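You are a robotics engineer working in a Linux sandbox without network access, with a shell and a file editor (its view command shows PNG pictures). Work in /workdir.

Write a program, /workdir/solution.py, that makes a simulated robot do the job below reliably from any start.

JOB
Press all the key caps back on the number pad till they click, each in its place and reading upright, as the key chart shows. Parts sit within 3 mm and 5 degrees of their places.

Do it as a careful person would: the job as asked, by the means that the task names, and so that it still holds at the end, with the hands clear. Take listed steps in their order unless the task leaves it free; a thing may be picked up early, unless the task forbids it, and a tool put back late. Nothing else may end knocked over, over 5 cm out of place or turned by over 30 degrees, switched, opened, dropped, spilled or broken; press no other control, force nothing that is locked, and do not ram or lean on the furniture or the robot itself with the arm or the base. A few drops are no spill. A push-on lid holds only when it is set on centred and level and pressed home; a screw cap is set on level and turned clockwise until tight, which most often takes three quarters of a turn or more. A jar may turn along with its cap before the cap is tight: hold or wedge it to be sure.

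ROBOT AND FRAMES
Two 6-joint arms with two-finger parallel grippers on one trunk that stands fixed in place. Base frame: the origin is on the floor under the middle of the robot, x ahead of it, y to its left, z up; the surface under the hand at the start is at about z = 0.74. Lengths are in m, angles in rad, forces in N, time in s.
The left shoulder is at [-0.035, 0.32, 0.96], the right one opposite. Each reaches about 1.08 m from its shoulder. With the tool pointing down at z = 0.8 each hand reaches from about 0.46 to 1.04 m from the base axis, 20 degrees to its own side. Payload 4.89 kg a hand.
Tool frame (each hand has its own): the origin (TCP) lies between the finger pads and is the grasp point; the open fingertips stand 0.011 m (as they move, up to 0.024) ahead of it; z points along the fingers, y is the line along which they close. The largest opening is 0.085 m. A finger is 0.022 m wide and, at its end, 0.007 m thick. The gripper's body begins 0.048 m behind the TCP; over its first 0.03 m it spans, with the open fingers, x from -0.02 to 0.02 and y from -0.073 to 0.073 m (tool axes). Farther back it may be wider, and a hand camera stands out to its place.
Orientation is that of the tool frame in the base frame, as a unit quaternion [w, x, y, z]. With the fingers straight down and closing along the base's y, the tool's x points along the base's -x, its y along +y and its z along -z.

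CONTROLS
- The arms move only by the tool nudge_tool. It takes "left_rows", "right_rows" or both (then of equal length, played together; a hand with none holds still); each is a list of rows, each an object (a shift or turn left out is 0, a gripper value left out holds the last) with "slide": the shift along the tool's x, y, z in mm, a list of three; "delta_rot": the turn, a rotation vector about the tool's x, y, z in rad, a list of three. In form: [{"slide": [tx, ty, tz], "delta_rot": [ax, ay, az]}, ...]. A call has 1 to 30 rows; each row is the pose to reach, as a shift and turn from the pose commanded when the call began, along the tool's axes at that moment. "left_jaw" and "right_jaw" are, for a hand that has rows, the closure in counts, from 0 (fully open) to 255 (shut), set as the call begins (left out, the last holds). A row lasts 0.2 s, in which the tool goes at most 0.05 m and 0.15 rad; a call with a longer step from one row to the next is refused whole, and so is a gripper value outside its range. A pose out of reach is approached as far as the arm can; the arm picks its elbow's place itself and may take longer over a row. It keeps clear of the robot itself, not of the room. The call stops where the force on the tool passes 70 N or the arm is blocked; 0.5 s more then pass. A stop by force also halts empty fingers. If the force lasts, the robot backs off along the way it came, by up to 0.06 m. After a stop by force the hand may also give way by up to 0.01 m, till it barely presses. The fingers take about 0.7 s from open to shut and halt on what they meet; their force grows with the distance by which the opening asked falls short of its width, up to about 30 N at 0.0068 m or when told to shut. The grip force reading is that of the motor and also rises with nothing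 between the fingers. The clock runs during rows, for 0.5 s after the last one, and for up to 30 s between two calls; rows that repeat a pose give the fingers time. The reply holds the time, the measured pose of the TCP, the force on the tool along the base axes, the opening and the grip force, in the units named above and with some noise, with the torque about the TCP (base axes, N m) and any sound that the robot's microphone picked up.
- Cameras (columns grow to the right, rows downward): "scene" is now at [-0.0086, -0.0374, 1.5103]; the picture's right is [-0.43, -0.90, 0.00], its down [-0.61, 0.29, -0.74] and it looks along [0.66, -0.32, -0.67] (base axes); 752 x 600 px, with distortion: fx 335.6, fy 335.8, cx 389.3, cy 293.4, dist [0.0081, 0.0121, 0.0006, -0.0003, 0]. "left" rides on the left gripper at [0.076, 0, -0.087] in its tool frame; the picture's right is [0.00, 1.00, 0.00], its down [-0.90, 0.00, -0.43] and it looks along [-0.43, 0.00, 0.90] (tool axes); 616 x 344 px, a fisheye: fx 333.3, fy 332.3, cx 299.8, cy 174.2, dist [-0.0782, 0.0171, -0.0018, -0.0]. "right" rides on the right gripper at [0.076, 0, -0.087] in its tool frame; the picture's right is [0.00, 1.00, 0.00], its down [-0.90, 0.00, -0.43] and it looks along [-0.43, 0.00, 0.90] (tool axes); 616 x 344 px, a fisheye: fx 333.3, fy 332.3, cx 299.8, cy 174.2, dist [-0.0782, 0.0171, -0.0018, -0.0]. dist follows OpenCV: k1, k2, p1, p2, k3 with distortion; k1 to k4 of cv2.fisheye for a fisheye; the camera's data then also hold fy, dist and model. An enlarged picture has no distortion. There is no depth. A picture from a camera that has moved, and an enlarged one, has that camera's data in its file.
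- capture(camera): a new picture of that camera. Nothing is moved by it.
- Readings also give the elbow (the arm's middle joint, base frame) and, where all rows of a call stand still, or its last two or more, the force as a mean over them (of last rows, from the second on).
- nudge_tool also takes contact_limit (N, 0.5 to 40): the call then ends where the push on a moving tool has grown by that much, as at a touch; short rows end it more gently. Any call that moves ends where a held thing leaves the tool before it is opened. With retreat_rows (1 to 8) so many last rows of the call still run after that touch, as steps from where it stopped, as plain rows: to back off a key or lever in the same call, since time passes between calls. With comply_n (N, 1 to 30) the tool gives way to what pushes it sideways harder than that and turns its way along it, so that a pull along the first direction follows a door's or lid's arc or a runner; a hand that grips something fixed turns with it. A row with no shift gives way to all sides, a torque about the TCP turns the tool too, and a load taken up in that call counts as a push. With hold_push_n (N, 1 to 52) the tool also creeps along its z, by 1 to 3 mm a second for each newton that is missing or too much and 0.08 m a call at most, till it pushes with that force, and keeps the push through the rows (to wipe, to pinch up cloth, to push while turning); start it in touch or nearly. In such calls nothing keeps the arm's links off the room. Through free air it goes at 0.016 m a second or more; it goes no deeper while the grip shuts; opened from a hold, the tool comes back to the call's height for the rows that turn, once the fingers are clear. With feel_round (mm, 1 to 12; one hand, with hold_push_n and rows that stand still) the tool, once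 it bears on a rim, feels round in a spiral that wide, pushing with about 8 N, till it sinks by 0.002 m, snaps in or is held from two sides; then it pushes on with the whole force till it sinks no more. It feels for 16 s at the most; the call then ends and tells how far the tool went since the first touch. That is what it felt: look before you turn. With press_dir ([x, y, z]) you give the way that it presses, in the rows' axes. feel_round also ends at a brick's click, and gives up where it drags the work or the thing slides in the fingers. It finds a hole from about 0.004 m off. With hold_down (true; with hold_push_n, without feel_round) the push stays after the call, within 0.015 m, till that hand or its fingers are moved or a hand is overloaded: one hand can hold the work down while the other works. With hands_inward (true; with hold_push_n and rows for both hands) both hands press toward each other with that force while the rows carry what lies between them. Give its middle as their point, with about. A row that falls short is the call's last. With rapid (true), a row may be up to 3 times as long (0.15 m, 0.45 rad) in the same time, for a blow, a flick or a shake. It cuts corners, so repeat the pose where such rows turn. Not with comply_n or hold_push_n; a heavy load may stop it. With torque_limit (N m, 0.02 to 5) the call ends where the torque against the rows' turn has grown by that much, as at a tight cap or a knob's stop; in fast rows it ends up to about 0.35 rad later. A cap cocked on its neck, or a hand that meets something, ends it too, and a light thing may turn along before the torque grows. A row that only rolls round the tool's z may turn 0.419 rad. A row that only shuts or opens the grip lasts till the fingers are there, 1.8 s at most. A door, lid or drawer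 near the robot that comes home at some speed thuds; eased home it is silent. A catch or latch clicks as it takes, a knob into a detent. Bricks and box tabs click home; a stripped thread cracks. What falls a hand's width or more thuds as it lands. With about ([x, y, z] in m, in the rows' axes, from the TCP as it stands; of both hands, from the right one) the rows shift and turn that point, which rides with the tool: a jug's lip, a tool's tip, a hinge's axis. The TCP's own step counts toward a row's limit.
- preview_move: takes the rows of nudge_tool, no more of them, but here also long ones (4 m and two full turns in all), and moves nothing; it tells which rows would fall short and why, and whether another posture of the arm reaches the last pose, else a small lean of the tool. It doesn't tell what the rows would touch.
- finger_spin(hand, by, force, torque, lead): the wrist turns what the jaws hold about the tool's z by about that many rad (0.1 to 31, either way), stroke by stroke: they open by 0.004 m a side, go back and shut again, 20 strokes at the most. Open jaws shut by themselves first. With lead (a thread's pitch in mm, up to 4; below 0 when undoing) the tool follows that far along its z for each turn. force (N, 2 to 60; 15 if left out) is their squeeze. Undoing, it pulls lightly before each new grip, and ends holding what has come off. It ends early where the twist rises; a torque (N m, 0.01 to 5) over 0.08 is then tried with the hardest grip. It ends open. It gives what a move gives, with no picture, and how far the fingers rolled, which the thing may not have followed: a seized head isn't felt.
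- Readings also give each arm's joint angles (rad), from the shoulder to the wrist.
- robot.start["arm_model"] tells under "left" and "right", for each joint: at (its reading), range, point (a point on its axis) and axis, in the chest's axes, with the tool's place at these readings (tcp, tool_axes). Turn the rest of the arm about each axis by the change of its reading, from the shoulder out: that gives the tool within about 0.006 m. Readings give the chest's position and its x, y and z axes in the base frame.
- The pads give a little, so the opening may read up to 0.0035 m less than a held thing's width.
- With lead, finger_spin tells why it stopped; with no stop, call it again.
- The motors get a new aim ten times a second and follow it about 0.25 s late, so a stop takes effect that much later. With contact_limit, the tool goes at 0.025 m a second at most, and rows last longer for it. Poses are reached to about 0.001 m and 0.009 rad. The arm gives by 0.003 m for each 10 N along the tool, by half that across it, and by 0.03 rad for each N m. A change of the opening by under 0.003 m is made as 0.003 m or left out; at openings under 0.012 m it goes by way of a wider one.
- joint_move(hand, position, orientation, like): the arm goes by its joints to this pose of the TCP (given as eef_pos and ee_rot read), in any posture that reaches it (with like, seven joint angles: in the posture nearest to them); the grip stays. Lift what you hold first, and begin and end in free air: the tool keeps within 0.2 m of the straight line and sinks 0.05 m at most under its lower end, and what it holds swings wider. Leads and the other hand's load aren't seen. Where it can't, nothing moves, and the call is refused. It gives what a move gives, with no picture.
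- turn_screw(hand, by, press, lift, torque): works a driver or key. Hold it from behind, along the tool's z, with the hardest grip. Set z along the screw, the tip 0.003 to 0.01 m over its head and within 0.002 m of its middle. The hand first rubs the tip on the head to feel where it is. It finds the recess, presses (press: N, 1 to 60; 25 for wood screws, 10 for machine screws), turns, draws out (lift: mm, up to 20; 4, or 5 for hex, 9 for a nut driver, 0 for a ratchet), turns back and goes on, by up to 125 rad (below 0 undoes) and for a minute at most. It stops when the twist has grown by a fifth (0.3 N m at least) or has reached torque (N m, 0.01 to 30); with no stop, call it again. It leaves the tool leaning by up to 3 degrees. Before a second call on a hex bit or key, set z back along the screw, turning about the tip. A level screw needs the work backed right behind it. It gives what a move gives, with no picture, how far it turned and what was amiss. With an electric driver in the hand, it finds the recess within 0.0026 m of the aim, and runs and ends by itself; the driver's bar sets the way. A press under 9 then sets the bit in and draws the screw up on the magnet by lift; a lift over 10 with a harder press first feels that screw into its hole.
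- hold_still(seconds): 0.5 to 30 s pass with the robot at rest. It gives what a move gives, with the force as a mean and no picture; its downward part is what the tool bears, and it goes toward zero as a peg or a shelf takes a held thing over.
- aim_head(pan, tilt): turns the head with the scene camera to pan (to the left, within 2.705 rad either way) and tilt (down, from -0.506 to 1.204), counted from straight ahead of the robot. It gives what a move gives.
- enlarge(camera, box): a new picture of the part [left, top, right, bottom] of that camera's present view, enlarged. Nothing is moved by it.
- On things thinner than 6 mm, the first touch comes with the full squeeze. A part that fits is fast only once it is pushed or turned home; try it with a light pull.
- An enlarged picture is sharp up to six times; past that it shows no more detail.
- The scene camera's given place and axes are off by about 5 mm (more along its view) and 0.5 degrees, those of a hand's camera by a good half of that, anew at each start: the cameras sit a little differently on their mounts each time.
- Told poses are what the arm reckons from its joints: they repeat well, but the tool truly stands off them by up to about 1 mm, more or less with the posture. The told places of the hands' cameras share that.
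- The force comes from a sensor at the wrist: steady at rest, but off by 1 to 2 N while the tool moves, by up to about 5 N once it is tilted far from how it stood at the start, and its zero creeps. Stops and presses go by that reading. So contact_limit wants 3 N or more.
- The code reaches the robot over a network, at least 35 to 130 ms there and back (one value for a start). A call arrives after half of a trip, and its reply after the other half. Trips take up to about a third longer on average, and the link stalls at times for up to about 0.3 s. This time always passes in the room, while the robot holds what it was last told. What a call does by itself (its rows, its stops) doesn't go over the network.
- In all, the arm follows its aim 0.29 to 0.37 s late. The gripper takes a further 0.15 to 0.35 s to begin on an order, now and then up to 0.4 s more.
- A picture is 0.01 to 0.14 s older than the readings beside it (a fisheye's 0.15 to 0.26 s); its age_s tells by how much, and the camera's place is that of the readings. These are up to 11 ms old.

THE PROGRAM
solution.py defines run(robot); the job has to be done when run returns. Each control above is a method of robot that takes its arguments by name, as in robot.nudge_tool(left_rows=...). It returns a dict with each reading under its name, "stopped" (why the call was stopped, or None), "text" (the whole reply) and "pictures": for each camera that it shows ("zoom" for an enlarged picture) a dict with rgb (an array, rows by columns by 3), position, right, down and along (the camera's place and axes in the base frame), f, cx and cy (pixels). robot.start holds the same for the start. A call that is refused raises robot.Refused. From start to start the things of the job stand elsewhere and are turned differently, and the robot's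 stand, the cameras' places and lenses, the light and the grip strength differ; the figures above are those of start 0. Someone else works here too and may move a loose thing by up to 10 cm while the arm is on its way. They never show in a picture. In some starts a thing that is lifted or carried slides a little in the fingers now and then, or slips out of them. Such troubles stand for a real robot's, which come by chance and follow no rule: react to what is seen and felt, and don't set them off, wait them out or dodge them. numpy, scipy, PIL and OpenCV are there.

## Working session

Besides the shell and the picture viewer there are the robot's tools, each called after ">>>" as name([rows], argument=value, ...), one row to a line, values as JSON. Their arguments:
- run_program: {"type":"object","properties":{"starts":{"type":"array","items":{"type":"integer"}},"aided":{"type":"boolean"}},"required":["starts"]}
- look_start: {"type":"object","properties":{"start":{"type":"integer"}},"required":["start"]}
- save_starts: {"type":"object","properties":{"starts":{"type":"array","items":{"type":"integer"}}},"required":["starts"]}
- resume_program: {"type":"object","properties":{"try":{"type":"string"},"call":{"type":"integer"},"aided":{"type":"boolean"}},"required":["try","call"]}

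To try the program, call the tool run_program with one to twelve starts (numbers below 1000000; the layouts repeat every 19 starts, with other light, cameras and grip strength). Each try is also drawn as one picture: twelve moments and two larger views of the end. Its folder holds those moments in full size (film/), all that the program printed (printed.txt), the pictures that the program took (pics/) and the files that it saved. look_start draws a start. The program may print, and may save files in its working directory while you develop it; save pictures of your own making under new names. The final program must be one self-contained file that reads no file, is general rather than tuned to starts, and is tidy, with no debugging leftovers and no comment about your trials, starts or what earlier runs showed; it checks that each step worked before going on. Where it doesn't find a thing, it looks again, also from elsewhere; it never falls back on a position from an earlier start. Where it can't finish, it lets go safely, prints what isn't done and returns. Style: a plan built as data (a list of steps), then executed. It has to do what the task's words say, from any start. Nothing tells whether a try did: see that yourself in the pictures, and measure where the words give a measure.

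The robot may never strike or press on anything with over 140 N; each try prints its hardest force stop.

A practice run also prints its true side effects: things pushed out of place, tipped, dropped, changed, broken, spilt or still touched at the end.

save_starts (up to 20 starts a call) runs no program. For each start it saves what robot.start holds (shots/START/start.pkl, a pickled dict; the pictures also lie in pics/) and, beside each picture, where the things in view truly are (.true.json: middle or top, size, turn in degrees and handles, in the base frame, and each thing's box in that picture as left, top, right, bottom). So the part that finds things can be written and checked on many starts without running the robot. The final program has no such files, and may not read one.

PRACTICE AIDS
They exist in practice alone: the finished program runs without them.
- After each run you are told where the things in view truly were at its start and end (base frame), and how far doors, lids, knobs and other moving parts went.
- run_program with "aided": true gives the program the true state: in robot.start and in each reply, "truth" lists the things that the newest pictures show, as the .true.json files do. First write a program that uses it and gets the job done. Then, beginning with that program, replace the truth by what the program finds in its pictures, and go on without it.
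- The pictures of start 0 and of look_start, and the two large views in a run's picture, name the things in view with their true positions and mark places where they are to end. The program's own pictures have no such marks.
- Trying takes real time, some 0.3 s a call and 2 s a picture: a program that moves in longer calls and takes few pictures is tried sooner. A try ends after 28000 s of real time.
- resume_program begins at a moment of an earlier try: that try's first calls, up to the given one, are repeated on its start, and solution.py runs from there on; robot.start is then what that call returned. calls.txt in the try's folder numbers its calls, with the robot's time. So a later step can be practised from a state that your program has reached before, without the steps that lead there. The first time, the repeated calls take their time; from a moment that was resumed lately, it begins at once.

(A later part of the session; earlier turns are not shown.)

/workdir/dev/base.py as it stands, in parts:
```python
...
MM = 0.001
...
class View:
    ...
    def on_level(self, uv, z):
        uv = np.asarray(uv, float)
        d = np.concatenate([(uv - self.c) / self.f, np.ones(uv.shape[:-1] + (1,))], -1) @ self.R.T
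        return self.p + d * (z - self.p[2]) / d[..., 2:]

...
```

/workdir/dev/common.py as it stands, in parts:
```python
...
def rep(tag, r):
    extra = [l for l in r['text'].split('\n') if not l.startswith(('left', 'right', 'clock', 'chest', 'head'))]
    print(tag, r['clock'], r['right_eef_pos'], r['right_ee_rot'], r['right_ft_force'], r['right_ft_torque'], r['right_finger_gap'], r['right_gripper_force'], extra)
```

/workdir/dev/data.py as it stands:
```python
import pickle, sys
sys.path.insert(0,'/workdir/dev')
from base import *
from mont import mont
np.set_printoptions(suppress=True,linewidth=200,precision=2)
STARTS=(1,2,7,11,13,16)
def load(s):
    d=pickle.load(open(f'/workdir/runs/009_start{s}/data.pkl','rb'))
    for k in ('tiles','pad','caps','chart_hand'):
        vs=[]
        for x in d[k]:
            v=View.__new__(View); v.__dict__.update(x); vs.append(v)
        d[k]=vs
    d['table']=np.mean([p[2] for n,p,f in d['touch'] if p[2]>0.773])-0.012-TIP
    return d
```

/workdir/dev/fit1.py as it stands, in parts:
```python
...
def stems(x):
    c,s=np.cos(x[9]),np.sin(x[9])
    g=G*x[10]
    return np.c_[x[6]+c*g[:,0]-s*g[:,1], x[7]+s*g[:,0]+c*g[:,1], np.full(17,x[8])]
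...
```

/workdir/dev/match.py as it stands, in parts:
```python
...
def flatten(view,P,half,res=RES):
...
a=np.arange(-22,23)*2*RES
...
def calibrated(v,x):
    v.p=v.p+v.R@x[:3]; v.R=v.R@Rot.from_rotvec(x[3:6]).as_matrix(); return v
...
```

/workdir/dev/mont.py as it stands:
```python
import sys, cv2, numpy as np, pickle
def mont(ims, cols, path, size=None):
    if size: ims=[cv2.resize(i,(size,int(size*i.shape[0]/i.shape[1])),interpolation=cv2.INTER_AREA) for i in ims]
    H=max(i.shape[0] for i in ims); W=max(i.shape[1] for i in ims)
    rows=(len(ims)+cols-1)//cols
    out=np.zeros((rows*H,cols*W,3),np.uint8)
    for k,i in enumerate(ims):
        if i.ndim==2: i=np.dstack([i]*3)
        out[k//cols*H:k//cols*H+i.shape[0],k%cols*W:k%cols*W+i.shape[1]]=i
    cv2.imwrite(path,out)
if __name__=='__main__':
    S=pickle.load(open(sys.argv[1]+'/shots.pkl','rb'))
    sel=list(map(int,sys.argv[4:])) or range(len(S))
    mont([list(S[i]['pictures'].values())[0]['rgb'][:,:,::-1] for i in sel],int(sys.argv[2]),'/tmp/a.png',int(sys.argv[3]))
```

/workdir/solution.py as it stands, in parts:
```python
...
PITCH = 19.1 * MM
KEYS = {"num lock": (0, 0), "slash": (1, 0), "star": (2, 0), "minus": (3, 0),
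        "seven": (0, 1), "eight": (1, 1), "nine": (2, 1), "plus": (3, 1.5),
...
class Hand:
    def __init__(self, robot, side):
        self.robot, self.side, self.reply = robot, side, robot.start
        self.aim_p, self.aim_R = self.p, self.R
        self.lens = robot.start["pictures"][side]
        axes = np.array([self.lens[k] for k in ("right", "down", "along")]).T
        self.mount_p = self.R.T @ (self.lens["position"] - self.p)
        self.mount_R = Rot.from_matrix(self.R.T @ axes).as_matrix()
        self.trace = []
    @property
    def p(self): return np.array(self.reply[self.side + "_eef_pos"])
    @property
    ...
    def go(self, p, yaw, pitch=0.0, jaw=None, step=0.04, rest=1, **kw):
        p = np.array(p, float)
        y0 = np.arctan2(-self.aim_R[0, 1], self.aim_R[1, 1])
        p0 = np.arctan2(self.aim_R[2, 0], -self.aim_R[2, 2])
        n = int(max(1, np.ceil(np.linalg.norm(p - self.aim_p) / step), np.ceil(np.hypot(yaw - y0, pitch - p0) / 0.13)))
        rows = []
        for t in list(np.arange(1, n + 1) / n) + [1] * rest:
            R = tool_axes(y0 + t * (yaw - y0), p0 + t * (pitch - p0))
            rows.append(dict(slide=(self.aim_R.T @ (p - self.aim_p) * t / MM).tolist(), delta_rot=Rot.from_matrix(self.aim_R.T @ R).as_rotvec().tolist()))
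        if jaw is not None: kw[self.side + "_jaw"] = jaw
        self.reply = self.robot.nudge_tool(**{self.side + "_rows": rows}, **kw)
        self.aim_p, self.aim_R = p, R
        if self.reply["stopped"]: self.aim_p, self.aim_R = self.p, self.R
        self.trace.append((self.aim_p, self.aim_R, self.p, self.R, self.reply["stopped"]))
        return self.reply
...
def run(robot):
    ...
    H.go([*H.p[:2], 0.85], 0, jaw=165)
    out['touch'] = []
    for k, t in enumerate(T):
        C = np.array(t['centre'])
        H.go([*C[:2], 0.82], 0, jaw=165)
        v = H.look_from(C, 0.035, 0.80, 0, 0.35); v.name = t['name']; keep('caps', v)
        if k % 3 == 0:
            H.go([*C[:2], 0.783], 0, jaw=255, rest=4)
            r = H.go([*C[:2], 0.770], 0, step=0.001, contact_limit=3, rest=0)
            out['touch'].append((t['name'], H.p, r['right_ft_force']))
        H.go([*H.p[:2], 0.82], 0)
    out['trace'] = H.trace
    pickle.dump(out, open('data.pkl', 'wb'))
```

```bash
cd /workdir
cat > dev/blobs.py <<'EOF'
from match import *
def lumps(view, z, show=False):
    res=0.6*MM
    P=view.on_level(np.array([308.,308.]),z)
    fl=flatten(view,P,0.2,res)
    seen=flatten(View(dict(rgb=np.pad(np.full((604,604),255,np.uint8),6),f=view.f,cx=view.c[0],cy=view.c[1]),view.p,view.R),P,0.2,res).rgb>250
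    g=np.log(cv2.GaussianBlur(fl.rgb.astype(np.float32),(0,0),1.0)+8)
    ch=np.dstack([g[...,1],2*(g[...,0]-g[...,2])])
    e=np.hypot(cv2.Sobel(ch,-1,1,0),cv2.Sobel(ch,-1,0,1)).max(2)/8
    m=((e>0.035)&seen).astype(np.uint8)
    m=cv2.morphologyEx(m,cv2.MORPH_CLOSE,cv2.getStructuringElement(cv2.MORPH_ELLIPSE,(9,9)))
    out=[]; vis=fl.rgb[:,:,::-1].copy(); vis[m>0,1]=255
    for c in cv2.findContours(m,cv2.RETR_LIST,cv2.CHAIN_APPROX_SIMPLE)[0]:
        if cv2.contourArea(c,True)>0: continue
        uv,wh,_=cv2.minAreaRect(c); w,l=np.sort(wh)*res/MM
        if 10<w<32 and 14<l<50 and cv2.contourArea(cv2.convexHull(c))>0.55*wh[0]*wh[1]:
            out.append((fl.on_level(np.array(uv),z),w,l)); cv2.circle(vis,(int(uv[0]),int(uv[1])),28,(0,0,255),2)
    return (out,vis,np.percentile(e[seen],[25,50,75])) if show else out
if __name__=='__main__':
    cal=pickle.load(open('calib.pkl','rb'))
    for s in STARTS:
        d=load(s); ims=[]; A=[]
        for v in d['tiles']:
            o,vis,q=lumps(calibrated(v,cal[s]),d['table']+0.006,True); ims.append(vis); A+=o
        T={t['name']:t['centre'] for v in d['tiles'] for t in v.truth}
        C=np.array(list(T.values()))[:,:2]; P=np.array([a[0][:2] for a in A])
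        D=np.linalg.norm(C[:,None]-P[None],axis=2)
        print(s,len(T),q*100,'worst',(D.min(1)*1000).round().max(),[n for n,x in zip(T,D.min(1)) if x>0.008],'false',[(a[0][:2].round(2).tolist(),int(a[1]),int(a[2])) for a,x in zip(A,D.min(0)) if x>0.01])
        if s==7: mont(ims,3,'/tmp/a.png',450)
EOF
cd dev; python3 blobs.py
```

```text
1 16 [0.29 0.41 0.67] worst 4.0 [] false [([0.52, -0.83], 13, 23), ([0.53, -0.47], 11, 30), ([0.54, -0.61], 19, 22), ([0.54, -0.57], 24, 30), ([0.55, -0.25], 13, 33), ([0.52, -0.39], 22, 27), ([0.52, -0.02], 25, 46), ([0.72, -0.39], 13, 25), ([0.72, -0.12], 22, 41), ([0.73, -0.04], 11, 46), ([0.54, -0.56], 22, 28), ([0.72, -0.61], 13, 27), ([0.73, -0.25], 11, 26), ([0.54, -0.57], 25, 27), ([0.72, -0.83], 13, 23), ([0.73, -0.47], 11, 29), ([0.92, -0.83], 13, 23), ([0.64, -0.29], 13, 40), ([0.85, -0.26], 16, 23), ([0.93, -0.03], 11, 30)]
2 16 [0.24 0.36 0.65] worst 3.0 [] false [([0.71, -0.79], 20, 28), ([0.71, -0.57], 19, 28), ([0.71, -0.35], 20, 28), ([0.66, -0.02], 16, 43), ([0.91, -0.35], 19, 28), ([0.9, -0.2], 21, 34), ([0.91, -0.57], 19, 28), ([0.82, -0.43], 10, 20), ([0.89, -0.7], 23, 28), ([0.9, -0.79], 20, 29), ([0.9, -0.42], 22, 32), ([0.89, -0.7], 22, 25), ([1.1, -0.49], 22, 37), ([1.1, -0.31], 22, 47), ([0.92, -0.01], 26, 40)]
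7 16 [0.26 0.4  0.88] worst 3.0 [] false [([0.75, -0.8], 16, 25), ([0.75, -0.58], 16, 25), ([0.75, -0.22], 26, 40), ([0.75, -0.36], 15, 28), ([0.71, -0.02], 11, 42), ([0.95, -0.36], 13, 30), ([0.94, -0.55], 24, 28), ([0.95, -0.58], 15, 28), ([0.95, -0.22], 25, 44), ([0.94, -0.55], 24, 28), ([0.95, -0.8], 15, 26), ([0.95, -0.44], 26, 43), ([0.94, -0.55], 25, 25), ([1.16, -0.45], 22, 22), ([1.16, -0.54], 21, 33), ([1.16, -0.27], 26, 46), ([0.98, -0.01], 19, 40), ([1.08, -0.25], 19, 23), ([1.16, -0.34], 23, 24)]
11 16 [0.35 0.51 0.88] worst 2.0 [] false [([0.38, -0.48], 13, 25), ([0.48, -0.83], 17, 45), ([0.48, -0.46], 19, 20), ([0.55, -0.61], 20, 43), ([0.48, -0.39], 18, 46), ([0.68, -0.61], 17, 45), ([0.68, -0.24], 16, 23), ([0.68, -0.83], 17, 46), ([0.88, -0.83], 18, 45), ([0.74, -0.44], 23, 24), ([0.83, -0.59], 13, 32), ([0.87, -0.23], 17, 23), ([0.88, -0.39], 18, 45), ([0.88, -0.02], 19, 20)]
13 16 [0.43 0.6  0.91] worst 4.0 [] false [([0.5, -0.48], 11, 23), ([0.5, -0.85], 15, 27), ([0.55, -0.26], 18, 30), ([0.5, -0.04], 13, 23), ([0.5, -0.41], 16, 28), ([0.68, -0.04], 26, 47), ([0.65, -0.53], 26, 26), ([0.7, -0.26], 12, 23), ([0.65, -0.54], 26, 28), ([0.7, -0.85], 16, 26), ([0.65, -0.54], 22, 28), ([0.9, -0.85], 16, 27), ([0.65, -0.54], 23, 25), ([0.9, -0.26], 12, 23), ([0.9, -0.04], 11, 23)]
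16 16 [0.26 0.37 0.59] worst 3.0 [] false [([0.49, -0.47], 11, 23), ([0.6, -0.47], 13, 46), ([0.6, -0.83], 11, 22), ([0.53, -0.25], 10, 23), ([0.57, -0.27], 25, 29), ([0.6, -0.24], 13, 21), ([0.6, -0.61], 11, 22), ([0.57, -0.27], 23, 27), ([0.6, -0.39], 11, 22), ([0.57, -0.27], 23, 25), ([0.79, -0.02], 19, 25), ([0.57, -0.28], 12, 25), ([0.8, -0.61], 11, 22), ([0.8, -0.24], 13, 21), ([0.8, -0.46], 13, 20), ([0.8, -0.83], 11, 22), ([0.99, -0.46], 21, 31), ([1.0, -0.83], 11, 22), ([0.99, -0.24], 21, 28), ([0.99, -0.55], 21, 34), ([0.92, -0.28], 15, 23), ([1.0, -0.02], 13, 20)]
```

View /tmp/a.png

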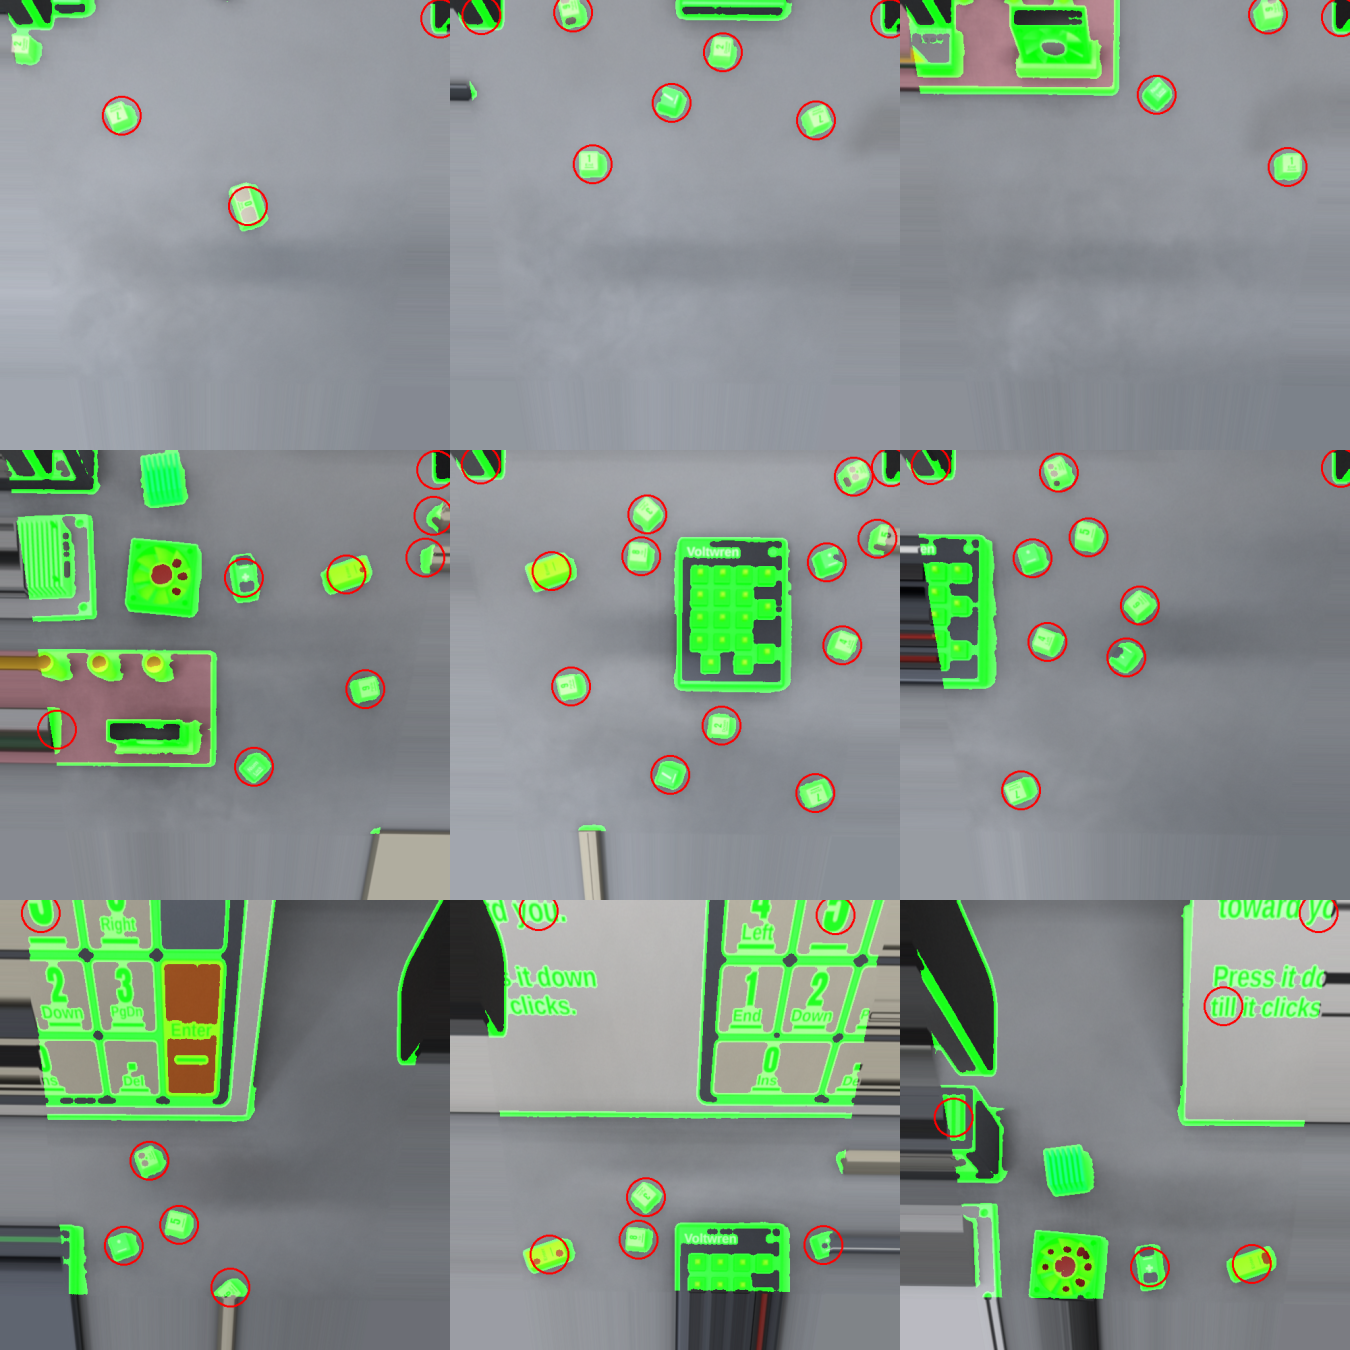

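```bash
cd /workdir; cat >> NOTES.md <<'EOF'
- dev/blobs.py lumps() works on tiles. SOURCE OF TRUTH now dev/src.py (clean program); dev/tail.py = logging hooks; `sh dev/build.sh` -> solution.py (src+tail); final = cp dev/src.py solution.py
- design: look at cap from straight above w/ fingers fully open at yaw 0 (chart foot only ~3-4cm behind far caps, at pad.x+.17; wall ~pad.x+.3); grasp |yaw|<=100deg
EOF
cat > dev/src.py <<'EOF'
"""Press the loose key caps back on the number pad, as the key chart shows.

The signs are read off the chart.  The right hand finds the pad and the caps,
takes each cap by its upper edge (no finger fits between seated caps), sets it
on its stem, lets go and presses it home with the shut fingertips.
"""
from collections import namedtuple

import cv2
import numpy as np
from scipy.ndimage import map_coordinates
from scipy.optimize import least_squares
from scipy.spatial.transform import Rotation

MM = 0.001
UP = np.array([0.0, 0.0, 1.0])

# The keys by column and row, on the pad as on the chart.
KEYS = {
    "num lock": (0, 0), "slash": (1, 0), "star": (2, 0), "minus": (3, 0),
    "seven": (0, 1), "eight": (1, 1), "nine": (2, 1), "plus": (3, 1.5),
    "four": (0, 2), "five": (1, 2), "six": (2, 2),
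    "one": (0, 3), "two": (1, 3), "three": (2, 3), "enter": (3, 3.5),
    "zero": (0.5, 4), "dot": (2, 4),
}

# Sizes of the parts.  The x axis of a cap or the pad points to the top of its signs.
KEY_PITCH = 19.05 * MM
STEMS = np.array([(2 - row, 1.5 - col, 0) for col, row in KEYS.values()]) * KEY_PITCH
CAP_HEIGHT = 12 * MM
CAP_TAPER = 1.4 * MM          # the top is this much smaller than the foot, on each side
STEM_MIDDLE = 23.8 * MM       # heights over the table
STEM_TOP = 26.7 * MM
SEATED_TOP = 33 * MM
CLICK_TRAVEL = 1.2 * MM       # a cap rests this much higher till it is pressed home

# The hand.
TIP = 23.7 * MM               # fingertips ahead of the TCP, once they are nearly shut
FINGER = (22 * MM, 8 * MM)    # width and thickness
WIDE = 85 * MM
GRIP_DEPTH = 3 * MM
GIVE = 0.5 * MM               # per newton, along the tool
TRAVEL = 72 * MM              # heights of the TCP over the table
SURVEY = 0.31
TABLE_GUESS = 0.74

# Signs are compared as maps of ink.
PIXEL = 0.155 * MM
CHART_SIZE, CHART_FIRST, CHART_PITCH = (460, 620), (72.5, 134.5), 105
SIGN_SIDE = 45
SIGN_GRID = np.array([(22 - i, 22 - j, 0) for i in range(SIGN_SIDE) for j in range(SIGN_SIDE)]) * 2 * PIXEL
GOOD_MATCH = 0.9

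Sign = namedtuple("Sign", "light ink")
Cap = namedtuple("Cap", "name top axes match")


class Trouble(Exception):
    """A step did not work."""


# ---------------------------------------------------------------- geometry

def turn(rotvec):
    return Rotation.from_rotvec(rotvec).as_matrix()


def level(yaw):
    return turn([0, 0, yaw])


def tool_axes(yaw, lean=0.0):
    """Fingers down, the camera looking toward yaw; lean swings the camera up."""
    return level(yaw) @ np.diag([-1.0, 1.0, -1.0]) @ turn([0, lean, 0])


def wrap(angle):
    return (angle + np.pi) % (2 * np.pi) - np.pi


def heading(axes):
    return np.arctan2(axes[1, 0], axes[0, 0])


def tilt(axes):
    return np.arccos(np.clip(axes[2, 2], -1, 1))


def at_height(point, z):
    return np.array([point[0], point[1], z])


def apart(a, b):
    return np.hypot(a[0] - b[0], a[1] - b[1])


def foot_size(name):
    """A cap's foot along its x and y; a key between two rows or columns spans both."""
    col, row = KEYS[name]
    return 18 * MM + 2 * KEY_PITCH * np.array([row % 1, col % 1])


def cap_corners(cap):
    half = foot_size(cap.name) / 2
    local = [(*(np.array([sx, sy]) * (half - inset)), z) for sx in (-1, 1) for sy in (-1, 1)
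             for inset, z in ((CAP_TAPER, 0), (0, -CAP_HEIGHT))]
    return cap.top + np.array(local) @ cap.axes.T


# ---------------------------------------------------------------- pictures

class View:
    """A picture without distortion, with its camera's place and axes."""

    def __init__(self, rgb, f, centre, place, axes):
        self.rgb, self.f, self.centre = rgb, f, np.array(centre)
        self.place, self.axes = place, axes
        self.seen = None

    def project(self, points):
        q = (np.asarray(points) - self.place) @ self.axes
        return self.centre + self.f * q[..., :2] / q[..., 2:]

    def on_level(self, pixels, z):
        flat = (np.asarray(pixels, float) - self.centre) / self.f
        ray = np.concatenate([flat, np.ones_like(flat[..., :1])], -1) @ self.axes.T
        return self.place + ray * (z - self.place[2]) / ray[..., 2:]

    def facing(self, point, half, pixel=PIXEL, plane=np.eye(3)):
        """The plane through the point as if seen squarely, its x axis up."""
        n = int(half / pixel)
        axes = plane @ np.array([[0, -1, 0], [-1, 0, 0], [0, 0, -1.0]])
        q = (point - self.place) @ axes
        f = q[2] / pixel
        centre = n - f * q[:2] / q[2]
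        mine, new = (np.array([[k, 0, c[0]], [0, k, c[1]], [0, 0, 1]])
                     for k, c in ((self.f, self.centre), (f, centre)))
        warp = mine @ self.axes.T @ axes @ np.linalg.inv(new)
        shrink = self.f * pixel / np.linalg.norm(q)
        source = cv2.GaussianBlur(self.rgb, (0, 0), 0.4 * max(shrink, 1))
        how = dict(dsize=(2 * n + 1, 2 * n + 1), flags=cv2.INTER_LINEAR | cv2.WARP_INVERSE_MAP)
        view = View(cv2.warpPerspective(source, warp, borderMode=cv2.BORDER_REPLICATE, **how),
                    f, centre, self.place, axes)
        view.seen = cv2.warpPerspective(np.ones(source.shape[:2], np.float32), warp, **how) > 0.99
        return view

    def mask(self, points):
        """The pixels that the hull of these points covers."""
        hull = cv2.convexHull(np.round(self.project(points)).astype(np.int32))
        return cv2.fillConvexPoly(np.zeros(self.rgb.shape[:2], np.uint8), hull, 1) > 0


def disc(size):
    return cv2.getStructuringElement(cv2.MORPH_ELLIPSE, (size, size))


def channels(rgb):
    return cv2.GaussianBlur(rgb.astype(np.float32), (0, 0), 0.9).transpose(2, 0, 1)


def ink_map(rgb, light):
    """How far thin strokes stand out from their ground, whatever the shading."""
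    r, g, b = channels(rgb)
    grey = 0.5 * r + 0.4 * g + 0.1 * b + 4
    if light:
        ink = 1 - cv2.morphologyEx(grey, cv2.MORPH_OPEN, disc(19)) / grey
    else:
        ink = 1 - grey / cv2.morphologyEx(grey, cv2.MORPH_CLOSE, disc(19))
    return cv2.GaussianBlur(ink, (0, 0), 1.2)


def orange_patches(rgb):
    """Masks of the orange patches, the largest first."""
    r, g, b = channels(rgb)
    orange = (r > 1.55 * g) & (r < 3.2 * g) & (g > 1.35 * b) & (r > 50)
    _, labels, stats, _ = cv2.connectedComponentsWithStats(orange.astype(np.uint8))
    order = 1 + np.argsort(-stats[1:, cv2.CC_STAT_AREA])
    return [labels == k for k in order[:5] if stats[k, cv2.CC_STAT_AREA] >= 30]


def panel_corners(rgb, enter):
    """Corners of the chart's dark panel round this Enter key, clockwise from top left."""
    grey = channels(rgb).mean(0)
    reach = int(np.sqrt(enter.sum()))
    near = cv2.dilate(enter.astype(np.uint8), np.ones((reach, reach), np.uint8)) > 0
    dark = (grey < np.mean(np.percentile(grey[near], [12, 90]))) | enter
    dark = cv2.morphologyEx(dark.astype(np.uint8), cv2.MORPH_CLOSE, disc(3))
    parts = cv2.connectedComponents(dark, connectivity=4)[1]
    panel = (parts == np.bincount(parts[enter]).argmax()).astype(np.uint8)
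    if panel[[0, -1]].any() or panel[:, [0, -1]].any():
        return None
    rim = max(cv2.findContours(panel, cv2.RETR_EXTERNAL, cv2.CHAIN_APPROX_NONE)[0], key=len)
    quad = cv2.approxPolyDP(cv2.convexHull(rim), 0.03 * len(rim), True)[:, 0].astype(float)
    if len(quad) != 4 or not 10 < cv2.contourArea(rim) / enter.sum() < 25:
        return None
    rim, sides = rim[:, 0].astype(float), []
    for a, b in zip(quad, np.roll(quad, -1, 0)):
        along = (rim - a) @ (b - a) / ((b - a) @ (b - a))
        off = np.linalg.norm(rim - a - along[:, None] * (b - a), axis=1) / np.linalg.norm(b - a)
        straight = rim[(np.abs(along - 0.5) < 0.35) & (off < 0.08)]
        if len(straight) < 20:
            return None
        dx, dy, x, y = cv2.fitLine(straight, cv2.DIST_HUBER, 0, 0.01, 0.01).ravel()
        sides.append(np.cross([x, y, 1], [x + dx, y + dy, 1]))
    corners = np.cross(np.roll(sides, 1, 0), sides)
    corners = corners[:, :2] / corners[:, 2:]
    middle = np.argwhere(enter).mean(0)[::-1]
    return np.roll(corners, 2 - np.linalg.norm(corners - middle, axis=1).argmin(), 0)


def chart_signs(rgb):
    """The sign of each key, if the picture shows the whole chart."""
    w, h = CHART_SIZE
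    for enter in orange_patches(rgb):
        corners = panel_corners(rgb, enter)
        if corners is None:
            continue
        warp = cv2.getPerspectiveTransform(np.float32(corners), np.float32([[0, 0], [w, 0], [w, h], [0, h]]))
        flat = cv2.warpPerspective(rgb, warp, CHART_SIZE, flags=cv2.INTER_CUBIC)
        signs = {}
        for name, cell in KEYS.items():
            middle = np.array(CHART_FIRST) + CHART_PITCH * np.array(cell)
            key = cv2.getRectSubPix(flat, (2 * SIGN_SIDE - 1,) * 2, tuple(middle))
            low, ground, high = np.percentile(key[..., 0], [1, 50, 99])
            light = bool(high - ground > ground - low)
            signs[name] = Sign(light, ink_map(key, light)[::2, ::2])
        bars = [sign.ink[27:, 12:33].mean(1).max() for sign in signs.values()]
        if min(bars) > 0.2:
            return signs
    return None


def normalised(ink):
    ink = ink.ravel() - ink.mean()
    return ink / max(np.linalg.norm(ink), 2.0)


def ink_reader(view, light, top, axes):
    """A function giving the ink that a cap's top shows in a pose near this one."""
    flat = view.facing(top, 15 * MM, plane=axes)
    ink = ink_map(flat.rgb, light).astype(float)
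    return lambda p, r: map_coordinates(ink, flat.project(p + SIGN_GRID @ r.T).T[::-1], order=1, mode="nearest")


def fit_sign(view, sign, cap, free=False):
    """Refine a cap's pose within its top's plane, or (free) in height and tilt as well."""
    read, wanted = ink_reader(view, sign.light, cap.top, cap.axes), normalised(sign.ink)
    sight = (view.place - cap.top) / np.linalg.norm(view.place - cap.top)

    def pose(x):
        x = np.r_[x, np.zeros(6 - len(x))]
        return (cap.top + cap.axes[:, :2] @ x[:2] * MM + sight * x[3] * 10 * MM,
                cap.axes @ turn(0.1 * x[[4, 5, 2]]))

    def misfit(x):
        return normalised(read(*pose(x))) - wanted

    def slopes(x):
        return np.array([(misfit(x + e) - misfit(x - e)) / 0.1 for e in 0.05 * np.eye(len(x))]).T

    x = np.zeros(3)
    for size in (3, 6) if free else (3,):
        x = least_squares(misfit, np.r_[x, np.zeros(size - 3)], slopes, max_nfev=25, ftol=1e-4, xtol=1e-4).x
    return Cap(cap.name, *pose(x), float(normalised(read(*pose(x))) @ wanted))


def rough_matches(view, signs, point, reach, plane=np.eye(3)):
    """For each sign, its best place and turn within reach of the point; the best first."""
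    flat = view.facing(point, reach + 11 * MM, plane=plane)
    best = {name: Cap(name, point, plane, -1.0) for name in signs}
    for light in {sign.light for sign in signs.values()}:
        ink = cv2.GaussianBlur((ink_map(flat.rgb, light) * flat.seen)[::2, ::2], (0, 0), 0.8)
        middle = (len(ink) - 1) / 2
        box = (SIGN_SIDE, SIGN_SIDE)
        for degrees in range(0, 360, 10):
            warp = cv2.getRotationMatrix2D((middle, middle), -degrees, 1)
            turned = cv2.warpAffine(ink, warp, ink.shape)
            inked = cv2.blur(turned * turned, box)[22:-22, 22:-22] > 0.003
            for name, sign in signs.items():
                if sign.light == light:
                    scores = cv2.matchTemplate(turned, sign.ink, cv2.TM_CCOEFF_NORMED) * inked
                    _, score, _, (u, v) = cv2.minMaxLoc(scores)
                    if score > best[name].match:
                        axes = plane @ level(np.radians(degrees))
                        shift = np.array([middle - v - 22, middle - u - 22, 0]) * 2 * PIXEL
                        best[name] = Cap(name, point + axes @ shift, axes, score)
    return sorted(best.values(), key=lambda cap: -cap.match)


def identify(view, signs, point, reach=6 * MM):
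    """The upright cap whose top lies at this point, or None."""
    fits = [fit_sign(view, signs[cap.name], cap) for cap in rough_matches(view, signs, point, reach)[:4]]
    best = max(fits, key=lambda cap: cap.match)
    return best if best.match > GOOD_MATCH else None


def clutter(view, point, half):
    """A plan view round the point, and its pixels that are not bare table."""
    flat = view.facing(point, half, 0.6 * MM)
    r, g, b = np.log(channels(flat.rgb) + 8)
    both = np.dstack([g, 2 * (r - b)])
    edges = np.hypot(cv2.Sobel(both, -1, 1, 0), cv2.Sobel(both, -1, 0, 1)).max(2) > 0.28
    return flat, cv2.morphologyEx((edges | ~flat.seen).astype(np.uint8), cv2.MORPH_CLOSE, disc(9))


def lumps(view, point):
    """Where things of a cap's size lie free on the table."""
    flat, busy = clutter(view, point, 0.2)
    found = []
    for rim in cv2.findContours(busy, cv2.RETR_LIST, cv2.CHAIN_APPROX_SIMPLE)[0]:
        middle, size, _ = cv2.minAreaRect(rim)
        short, long = np.sort(size) * 0.6
        if cv2.contourArea(rim, True) < 0 and 10 < short < 32 and 14 < long < 52:
            found.append(flat.on_level(middle, point[2]))
    return found


def find_stems(view, z):
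    """Pad middle and yaw, with the keys and pixels of the red stems that agree; or None."""
    r, g, b = channels(view.rgb)
    red = (r - np.maximum(g, b) > 15) & (r > 1.8 * g)
    _, _, stats, pixels = cv2.connectedComponentsWithStats(red.astype(np.uint8))
    spots = view.on_level(pixels, z)
    area = stats[:, 4] * (np.linalg.norm(spots - view.place, axis=1) / view.f / MM) ** 2
    whole = (stats[:, :2].min(1) > 0) & ((stats[:, :2] + stats[:, 2:4]).max(1) < len(red))
    keep = whole & (area > 10) & (area < 60)
    pixels, spots = pixels[keep], spots[keep]
    steps = (spots[:, None] - spots[None]).reshape(-1, 3)
    steps = steps[np.abs(np.linalg.norm(steps, axis=1) - KEY_PITCH) < 1.5 * MM]
    if len(steps) < 16:
        return None
    grain = np.angle(np.exp(4j * np.arctan2(steps[:, 1], steps[:, 0])).sum()) / 4
    best = None
    for yaw in wrap(grain + np.arange(4) * np.pi / 2):
        grid = STEMS @ level(yaw).T
        for middle in (spots[:, None] - grid[None]).reshape(-1, 3):
            gaps = np.linalg.norm(spots[:, None] - (grid + middle)[None], axis=2)
            hit = gaps.min(1) < 3.5 * MM
            if best is None or hit.sum() > len(best[2]):
                best = middle, yaw, gaps.argmin(1)[hit], pixels[hit]
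    return best if len(best[2]) >= 15 else None


# ---------------------------------------------------------------- the hand

class Hand:
    """One arm, moved by poses in the base frame, and its camera."""

    def __init__(self, robot, side):
        self.robot, self.side, self.reply = robot, side, robot.start
        self.aim, self.aim_axes = self.place, self.axes      # the commanded pose, as reckoned here
        self.yaw, self.lean = heading(self.axes @ tool_axes(0)), 0.0
        self.base = np.array(robot.start["arm_model"][side]["point"][0])
        self.lens = robot.start["pictures"][side]
        seen_axes = np.array([self.lens[k] for k in ("right", "down", "along")]).T
        self.mount = self.axes.T @ (self.lens["position"] - self.place)
        self.mount_axes = Rotation.from_matrix(self.axes.T @ seen_axes).as_matrix()

    @property
    def place(self):
        return np.array(self.reply[self.side + "_eef_pos"])

    @property
    def axes(self):
        w, x, y, z = self.reply[self.side + "_ee_rot"]
        return Rotation.from_quat([x, y, z, w]).as_matrix()

    @property
    def gap(self):
        return self.reply[self.side + "_finger_gap"]

    def go(self, place, yaw=None, lean=0.0, gap=None, step=0.035, rest=1, touch=None):
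        """Move in a straight line; False if the move was stopped on the way."""
        place, yaw = np.array(place, float), self.yaw if yaw is None else yaw
        shift, swing = place - self.aim, np.array([yaw - self.yaw, lean - self.lean])
        n = int(max(1, np.ceil(np.linalg.norm(shift) / step), np.ceil(np.linalg.norm(swing) / 0.13)))
        if n + rest > 30:
            half = self.yaw + swing[0] / 2, self.lean + swing[1] / 2
            return (self.go(self.aim + shift / 2, *half, gap, step, 0, touch)
                    and self.go(place, yaw, lean, gap, step, rest, touch))
        rows = []
        for t in np.minimum(np.arange(1, n + rest + 1) / n, 1):
            axes = tool_axes(self.yaw + t * swing[0], self.lean + t * swing[1])
            rows.append({"slide": (self.aim_axes.T @ shift * t / MM).tolist(),
                         "delta_rot": Rotation.from_matrix(self.aim_axes.T @ axes).as_rotvec().tolist()})
        order = {self.side + "_rows": rows}
        if gap is not None:
            order[self.side + "_jaw"] = int(np.clip(round(255 * (1 - gap / WIDE)), 0, 255))
        if touch is not None:
            order["contact_limit"] = touch
        self.reply = self.robot.nudge_tool(**order)
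        self.aim, self.aim_axes, self.yaw, self.lean = place, tool_axes(yaw, lean), yaw, lean
        pushing = abs(self.reply[self.side + "_ft_force"][2]) > 4
        if self.reply["stopped"] or (not pushing and np.linalg.norm(self.place - place) > 4 * MM):
            self.aim, self.aim_axes = self.place, self.axes
            self.yaw += wrap(np.arctan2(-self.axes[0, 1], self.axes[1, 1]) - yaw)
            self.lean = np.arctan2(self.axes[2, 0], -self.axes[2, 2])
            return False
        if not pushing:
            self.aim = place + 0.2 * (self.place - place)
            lag = Rotation.from_matrix(self.aim_axes.T @ self.axes).as_rotvec()
            self.aim_axes = self.aim_axes @ turn(0.1 * lag)
        return True

    def set_gap(self, gap):
        self.go(self.aim, lean=self.lean, gap=gap, rest=2)

    def rise(self, z, gap=None):
        return self.go(at_height(self.aim, max(z, self.aim[2])), lean=self.lean, gap=gap, step=0.02, rest=0)

    def within_reach(self, place):
        out = at_height(place - self.base, 0)
        radius = np.linalg.norm(out)
        return place + out * (np.clip(radius, 0.27, 0.8 if place[2] > 0.9 else 0.9) / radius - 1)

    def look(self, point, half):
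        """An enlarged picture of what lies within half of the point."""
        place, axes, lens = self.place + self.axes @ self.mount, self.axes @ self.mount_axes, self.lens
        q = (point - place) @ axes
        angle = np.arctan2(np.hypot(q[0], q[1]), q[2])
        bent = angle * np.polyval([*lens["dist"][::-1], 1], angle ** 2)
        middle = np.array([lens["cx"], lens["cy"]]) + lens["f"] * bent * q[:2] / max(np.hypot(q[0], q[1]), 1e-9)
        size = np.array(lens["rgb"].shape[1::-1])
        side = min(lens["f"] * np.arctan(half / np.linalg.norm(q)), size.min() / 2)
        middle = np.clip(middle, side, size - side)
        box = [int(v) for v in (*(middle - side), *(middle + side))]
        zoom = self.robot.enlarge(camera=self.side, box=box)["pictures"]["zoom"]
        return View(zoom["rgb"], zoom["f"], (zoom["cx"], zoom["cy"]), place, axes)

    def station(self, point, z, yaw=0.0, slant=0.25):
        """Where the TCP stands when the camera looks down on the point at this slant."""
        camera = tool_axes(yaw) @ self.mount
        back = (z + camera[2] - point[2]) * np.tan(slant) * level(yaw)[:, 0]
        return self.within_reach(at_height(point - camera - back, z))


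# ---------------------------------------------------------------- the job

class Job:
    def __init__(self, robot):
        self.robot = robot
        self.hand = Hand(robot, "right")
        self.table = TABLE_GUESS
        self.signs = None
        self.pad = self.pad_yaw = None
        self.loose = {}          # name: Cap, as last seen
        self.seated = set()

    # ---- places

    def on_table(self, point, height=0.0):
        return at_height(point, self.table + height)

    def key_top(self, name):
        """The middle of a cap's top once it is home."""
        return self.on_table(self.pad + level(self.pad_yaw) @ STEMS[list(KEYS).index(name)], SEATED_TOP)

    def travel(self, place, yaw=0.0, gap=None):
        """Go there without sweeping low over anything."""
        hand = self.hand
        high = max(place[2], hand.aim[2], self.table + TRAVEL)
        if hand.aim[2] < high - 5 * MM:
            hand.rise(high)
        if high - place[2] > 5 * MM and apart(place, hand.aim) > 5 * MM:
            hand.go(at_height(place, high), yaw, gap=gap, rest=0)
        hand.go(place, yaw, gap=gap, rest=2)

    def look_down(self, point, half, height, yaw=0.0, slant=0.25):
        self.travel(self.hand.station(point, self.table + height, yaw, slant), yaw, WIDE)
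        return self.hand.look(point, half)

    def survey_view(self, point, yaw=0.0):
        """A wide view from high up; the hand stays over the middle of the table."""
        place = self.hand.station(point, self.table + SURVEY, yaw)
        if self.pad is not None:
            place[:2] = self.pad[:2] + np.clip((place - self.pad)[:2], [-0.4, -0.3], [0.1, 0.3])
        self.travel(place, yaw, WIDE)
        return self.hand.look(point, 0.15)

    # ---- getting ready

    def clear_left_arm(self):
        left = Hand(self.robot, "left")
        if not left.go(left.base * [1, 1, 0] + [0.38, -0.08, 1.1], 0.0):
            raise Trouble("the left arm did not get out of the way")

    def find_pad(self):
        scene = self.robot.start["pictures"]["scene"]
        middle = scene["position"] + scene["along"] * (self.table - scene["position"][2]) / scene["along"][2]
        for dx, dy in ((0, 0), (0.15, 0), (-0.15, 0), (0, 0.15), (0, -0.15),
                       (0.15, -0.15), (0.15, 0.15), (-0.15, 0.15), (-0.15, -0.15)):
            found = find_stems(self.survey_view(middle + [dx, dy, 0]), self.table + STEM_MIDDLE)
            if found:
                self.pad, self.pad_yaw = found[:2]
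                return
        raise Trouble("the number pad was not found")

    def read_chart(self):
        """Read it with the head's camera or, failing that, from over the pad."""
        for side in (None, -0.15, 0.1):
            if side is not None:
                self.travel(self.on_table(self.pad + [-0.2, side - 0.1, 0], SURVEY))
            rgb = self.robot.capture(camera="scene")["pictures"]["scene"]["rgb"]
            for patch in orange_patches(rgb):
                pixels = np.argwhere(patch)[:, ::-1]
                tall = np.ptp(pixels[:, 1]) + 1
                middle = pixels.mean(0) - 0.9 * tall
                box = np.clip([middle - 2.2 * tall, middle + 2.2 * tall], 0, rgb.shape[1::-1]).astype(int)
                if np.diff(box, axis=0).min() >= 40:
                    zoom = self.robot.enlarge(camera="scene", box=box.ravel().tolist())["pictures"]["zoom"]
                    self.signs = chart_signs(zoom["rgb"])
                    if self.signs:
                        return
        for side in (-0.06, 0.06, -0.18, 0.18):
            self.hand.go(self.on_table(self.pad + [0, side, 0], 0.26), 0.0, lean=-0.7, rest=2)
            self.signs = chart_signs(self.hand.look(self.on_table(self.pad + [0.21, side, 0], 0.09), 0.16).rgb)
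            if self.signs:
                return
        raise Trouble("the key chart could not be read")

    def bare_spot(self, near, room=32 * MM):
        """The nearest piece of bare table with this much room round it."""
        for shift in ((0, 0, 0), (-0.1, 0, 0), (0, -0.15, 0), (0, 0.15, 0)):
            point = self.on_table(near + shift)
            flat, busy = clutter(self.survey_view(point), point, 0.12)
            free = cv2.distanceTransform(np.pad(1 - busy, 1), cv2.DIST_L2, 5)[1:-1, 1:-1] * 0.6 * MM > room
            spots = flat.on_level(np.argwhere(free)[:, ::-1], self.table)
            spots = spots[spots[:, 0] < self.pad[0] + 0.05]
            if len(spots):
                return spots[np.linalg.norm(spots - point, axis=1).argmin()]
        raise Trouble("no bare piece of table was found")

    def feel_table(self):
        """Touch the table, to know its height as the arm reckons it."""
        hand = self.hand
        for _ in range(3):
            spot = self.bare_spot(self.pad + [-0.11, 0, 0])
            self.travel(spot + (TIP + 20 * MM) * UP, gap=0)
            if hand.go(spot + (TIP + 5 * MM) * UP, step=3 * MM, touch=4):
                touched = not hand.go(spot + (TIP - 8 * MM) * UP, step=0.7 * MM, touch=3)
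                if touched and abs(hand.place[2] - TIP - self.table) < 6 * MM:
                    self.table = hand.place[2] - TIP
                    return
        raise Trouble("the table's height could not be felt")

    def measure_pad(self):
        """Find the pad's pose and the camera's true mount together, from views of the stems."""
        hand, z = self.hand, self.table + STEM_MIDDLE
        self.pad = at_height(self.pad, z)
        shots = []
        for yaw, height, side in ((0, 0.16, 0.07), (0, 0.16, -0.07), (-1.57, 0.14, 0), (-1.57, TRAVEL, 0),
                                  (-0.8, TRAVEL, 0), (0, TRAVEL, 0), (0.8, TRAVEL, 0), (1.57, TRAVEL, 0),
                                  (1.57, 0.14, 0)):
            self.travel(hand.station(self.pad + [0, side, 0], self.table + height, yaw, 0.3), yaw, WIDE)
            view = hand.look(self.pad, 0.065)
            found = find_stems(view, z)
            if found:
                shots.append((view, hand.place, hand.axes, *found[2:]))
                self.pad, self.pad_yaw = found[:2]
        if len(shots) < 6:
            raise Trouble("the pad's stems could not be seen well")

        def unpack(x):
            return (hand.mount + x[:3] * MM, hand.mount_axes @ turn(x[3:6] * 0.002),
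                    self.pad + at_height(x[6:8], 0) * MM, self.pad_yaw + x[8] * 0.01)

        def misfit(x):
            mount, mount_axes, pad, yaw = unpack(x)
            gaps = [0.02 * x[:6]]
            for view, place, axes, keys, pixels in shots:
                view.place, view.axes = place + axes @ mount, axes @ mount_axes
                gaps.append((view.on_level(pixels, z) - pad - STEMS[keys] @ level(yaw).T)[:, :2].ravel() / MM)
            return np.concatenate(gaps)

        fit = least_squares(misfit, np.zeros(9), loss="soft_l1", f_scale=0.3)
        if np.median(np.abs(fit.fun)) > 0.5:
            raise Trouble("the views of the pad do not agree")
        hand.mount, hand.mount_axes, self.pad, self.pad_yaw = unpack(fit.x)

    # ---- finding caps

    def note_caps(self, point):
        """Look over one part of the table and note the caps there."""
        point = self.on_table(point, CAP_HEIGHT / 2)
        view = self.survey_view(point)
        for lump in lumps(view, point):
            if all(apart(lump, cap.top) > 8 * MM for cap in self.loose.values()):
                top = self.on_table(lump, CAP_HEIGHT)
                cap = identify(self.hand.look(top, 0.05), self.signs, top, 10 * MM)
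                if cap and cap.name not in self.seated:
                    self.loose[cap.name] = cap

    def survey(self, wanted=tuple(KEYS), first=()):
        """Look over the table, from the pad outward, till the wanted caps are found."""
        ring = [(0.04, 0), (0.04, 0.2), (-0.16, 0.2), (-0.16, 0), (-0.16, -0.2), (0.04, -0.2),
                (0.04, -0.38), (-0.16, -0.38), (-0.34, -0.2), (-0.34, 0), (-0.34, 0.2), (-0.16, 0.38),
                (0.04, 0.38), (0.14, 0.1), (0.14, -0.1), (0.14, -0.3)]
        for point in [*first, *(self.pad + [dx, dy, 0] for dx, dy in ring)]:
            if all(name in self.loose for name in wanted):
                return
            self.note_caps(point)

    def close_look(self, name):
        """Stand over the cap and measure it; returns it with the view."""
        for _ in range(4):
            if name not in self.loose:
                self.survey([name])
            if name not in self.loose:
                break
            last = self.loose.pop(name).top
            self.travel(self.hand.within_reach(self.on_table(last, TRAVEL)), gap=WIDE)
            view = self.hand.look(last, 0.04)
            rough = rough_matches(view, {name: self.signs[name]}, self.on_table(last, CAP_HEIGHT), 25 * MM)[0]
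            cap = identify(view, self.signs, rough.top)
            if cap and cap.name == name:
                self.loose[name] = cap
                if apart(cap.top, last) < 10 * MM:
                    return cap, view
            else:
                self.survey([name], first=[last])
        raise Trouble("it was not found")

    # ---- fitting one cap

    def choose_grip(self, cap, view):
        """The hand's yaw and the cap's width for the grip with the most room and the least turning."""
        flat, busy = clutter(view, cap.top - GRIP_DEPTH * UP, 35 * MM)
        own = cv2.dilate(flat.mask(cap_corners(cap)).astype(np.uint8), disc(9)) > 0
        options = []
        for quarter in range(4):
            yaw = wrap(heading(cap.axes) + quarter * np.pi / 2)
            at_pad = abs(wrap(self.pad_yaw + quarter * np.pi / 2))
            width = foot_size(cap.name)[1 - quarter % 2]
            span = np.array([FINGER[0] / 2 + MM, width / 2 + 4 * MM + FINGER[1], 0])
            sweep = flat.mask(cap.top + (span * [[1, 1, 0], [1, -1, 0], [-1, 1, 0], [-1, -1, 0]]) @ level(yaw).T)
            blocked = (sweep & ~own & flat.seen & (busy > 0)).sum() / 30
            if abs(yaw) < 1.75:
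                options.append((blocked + 0.3 * abs(yaw) + 2 * (at_pad > 2) + 0.6 * (width > 0.02), yaw, width))
        return min(options)[1:]

    def reach(self, target, across, along):
        """Correct the pose till it is this close, sideways and in height: the joints stick."""
        hand = self.hand
        for _ in range(5):
            miss = target - hand.place
            if np.hypot(miss[0], miss[1]) < across and abs(miss[2]) < along:
                return True
            if not hand.go(hand.aim + 0.6 * miss, rest=0, touch=5):
                return False
        return True

    def take(self, cap, view):
        """Grip the cap by its upper edge; returns its pose in the tool's frame."""
        hand = self.hand
        yaw, width = self.choose_grip(cap, view)
        grip = cap.top + (TIP - GRIP_DEPTH) * UP
        hand.set_gap(width + 7 * MM)
        hand.go(at_height(grip, hand.aim[2]), yaw, rest=0)
        hand.go(grip + 7 * MM * UP)
        if not (hand.go(grip, step=2.5 * MM, touch=5) and self.reach(grip, 1.2 * MM, 0.5 * MM)):
            raise Trouble("the fingers met something beside it")
        hand.set_gap(0)
        if not -5 * MM < hand.gap - width < 0:
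            raise Trouble("the fingers did not shut on it")
        return cap._replace(top=(cap.top - hand.place) @ hand.axes * [1, 0, 1], axes=hand.axes.T @ cap.axes)

    def in_fingers(self, held, sign):
        """Measure the held cap anew, in the tool's frame."""
        hand = self.hand
        expected = held._replace(top=hand.place + hand.axes @ held.top, axes=hand.axes @ held.axes)
        view = hand.look(expected.top, 0.022)
        cap = fit_sign(view, sign, expected)
        loose = fit_sign(view, sign, cap, free=True)
        if abs(loose.top[2] - cap.top[2]) > 1.0 * MM or tilt(cap.axes.T @ loose.axes) > 0.04:
            cap = loose
        return cap._replace(top=(cap.top - hand.place) @ hand.axes, axes=hand.axes.T @ cap.axes)

    def carry(self, held, sign):
        """Bring the cap over its stem; returns its pose in the tool's frame there."""
        hand = self.hand
        yaw = wrap(self.pad_yaw - heading(tool_axes(0) @ held.axes) + 0.3) - 0.3
        over = self.on_table(self.key_top(held.name), TRAVEL)
        if not (hand.rise(over[2]) and hand.go(over, yaw, rest=2)) or hand.gap < 10 * MM:
            raise Trouble("it slipped out of the fingers")
        held = self.in_fingers(held, sign)
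        if held.match < GOOD_MATCH or tilt(tool_axes(0) @ held.axes) > 0.06:
            raise Trouble("it slid in the fingers")
        return held

    def set_on_stem(self, held):
        """Lower the cap till the fingertips are level with the seated caps, and let go."""
        hand, home = self.hand, self.key_top(held.name)
        yaw = hand.yaw + wrap(self.pad_yaw - heading(tool_axes(hand.yaw) @ held.axes))
        foot = tool_axes(yaw) @ (held.top - CAP_HEIGHT * held.axes[:, 2])
        above = self.on_table(home, STEM_TOP + 1.5 * MM) - foot
        down = at_height(above, home[2] + TIP + 0.3 * MM)
        hand.go(at_height(above, hand.aim[2]), yaw, rest=0)
        hand.go(above, step=4 * MM, touch=5)
        self.reach(above, 0.5 * MM, 1.0 * MM)
        hand.go(down + (hand.aim - hand.place) * [0.5, 0.5, 0], step=1.2 * MM, touch=4)
        hand.set_gap(hand.gap + 8 * MM)
        hand.rise(self.table + TRAVEL)

    def on_stem(self, name, sign, above_home):
        """The cap as seen on its stem, taken to stand this far above home."""
        expected = Cap(name, self.key_top(name) + above_home * UP, level(self.pad_yaw), 0)
        self.hand.go(self.on_table(expected.top, TRAVEL))
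        return fit_sign(self.hand.look(expected.top, 0.025), sign, expected)

    def press_home(self, name):
        hand, contact = self.hand, self.key_top(name) + TIP * UP
        hand.go(contact + 9 * MM * UP, gap=0, rest=3)
        for force in (17, 26, 34):
            hand.go(contact - force * GIVE * UP, step=2 * MM)
            clicked, short = "snap" in hand.reply["text"], hand.place[2] - contact[2]
            hand.go(contact + 4 * MM * UP, rest=0)
            if clicked or short < 0.3 * MM:
                break
        hand.rise(self.table + TRAVEL, gap=40 * MM)
        if not clicked and short >= 0.3 * MM:
            raise Trouble("it did not click")

    def try_cap(self, name):
        cap, view = self.close_look(name)
        light = self.signs[name].light
        sign = Sign(light, ink_reader(view, light, cap.top, cap.axes)(cap.top, cap.axes))
        self.set_on_stem(self.carry(self.take(cap, view), sign))
        resting = self.on_stem(name, sign, CLICK_TRAVEL)
        if resting.match < GOOD_MATCH or apart(resting.top, self.key_top(name)) > 2 * MM:
            raise Trouble("it did not settle on its stem")
        self.press_home(name)
        self.seated.add(name)
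        del self.loose[name]

    def let_go(self, name=None):
        """Put down whatever is held, where it came from, and lift the hand."""
        hand = self.hand
        if name in self.loose and hand.gap > 10 * MM and hand.reply["right_gripper_force"] > 5:
            back = self.loose[name].top + (TIP - GRIP_DEPTH) * UP
            self.travel(back + 8 * MM * UP, hand.yaw)
            hand.go(back, step=1.5 * MM, touch=3)
            hand.set_gap(hand.gap + 10 * MM)
        hand.rise(self.table + TRAVEL)

    def fit_cap(self, name):
        for _ in range(6):
            try:
                return self.try_cap(name)
            except Trouble as trouble:
                reason = trouble
                self.let_go(name)
        print(f"{name}: {reason}")

    # ---- the end

    def check_pad(self):
        """Read every key on the pad; those not in place and upright count as not seated."""
        view = self.look_down(self.on_table(self.pad, SEATED_TOP), 0.06, 0.12)
        for name in KEYS:
            cap = identify(view, self.signs, self.key_top(name), 3 * MM)
            if not (cap and cap.name == name and apart(cap.top, self.key_top(name)) < 3 * MM
                    and abs(wrap(heading(cap.axes) - self.pad_yaw)) < np.radians(5)):
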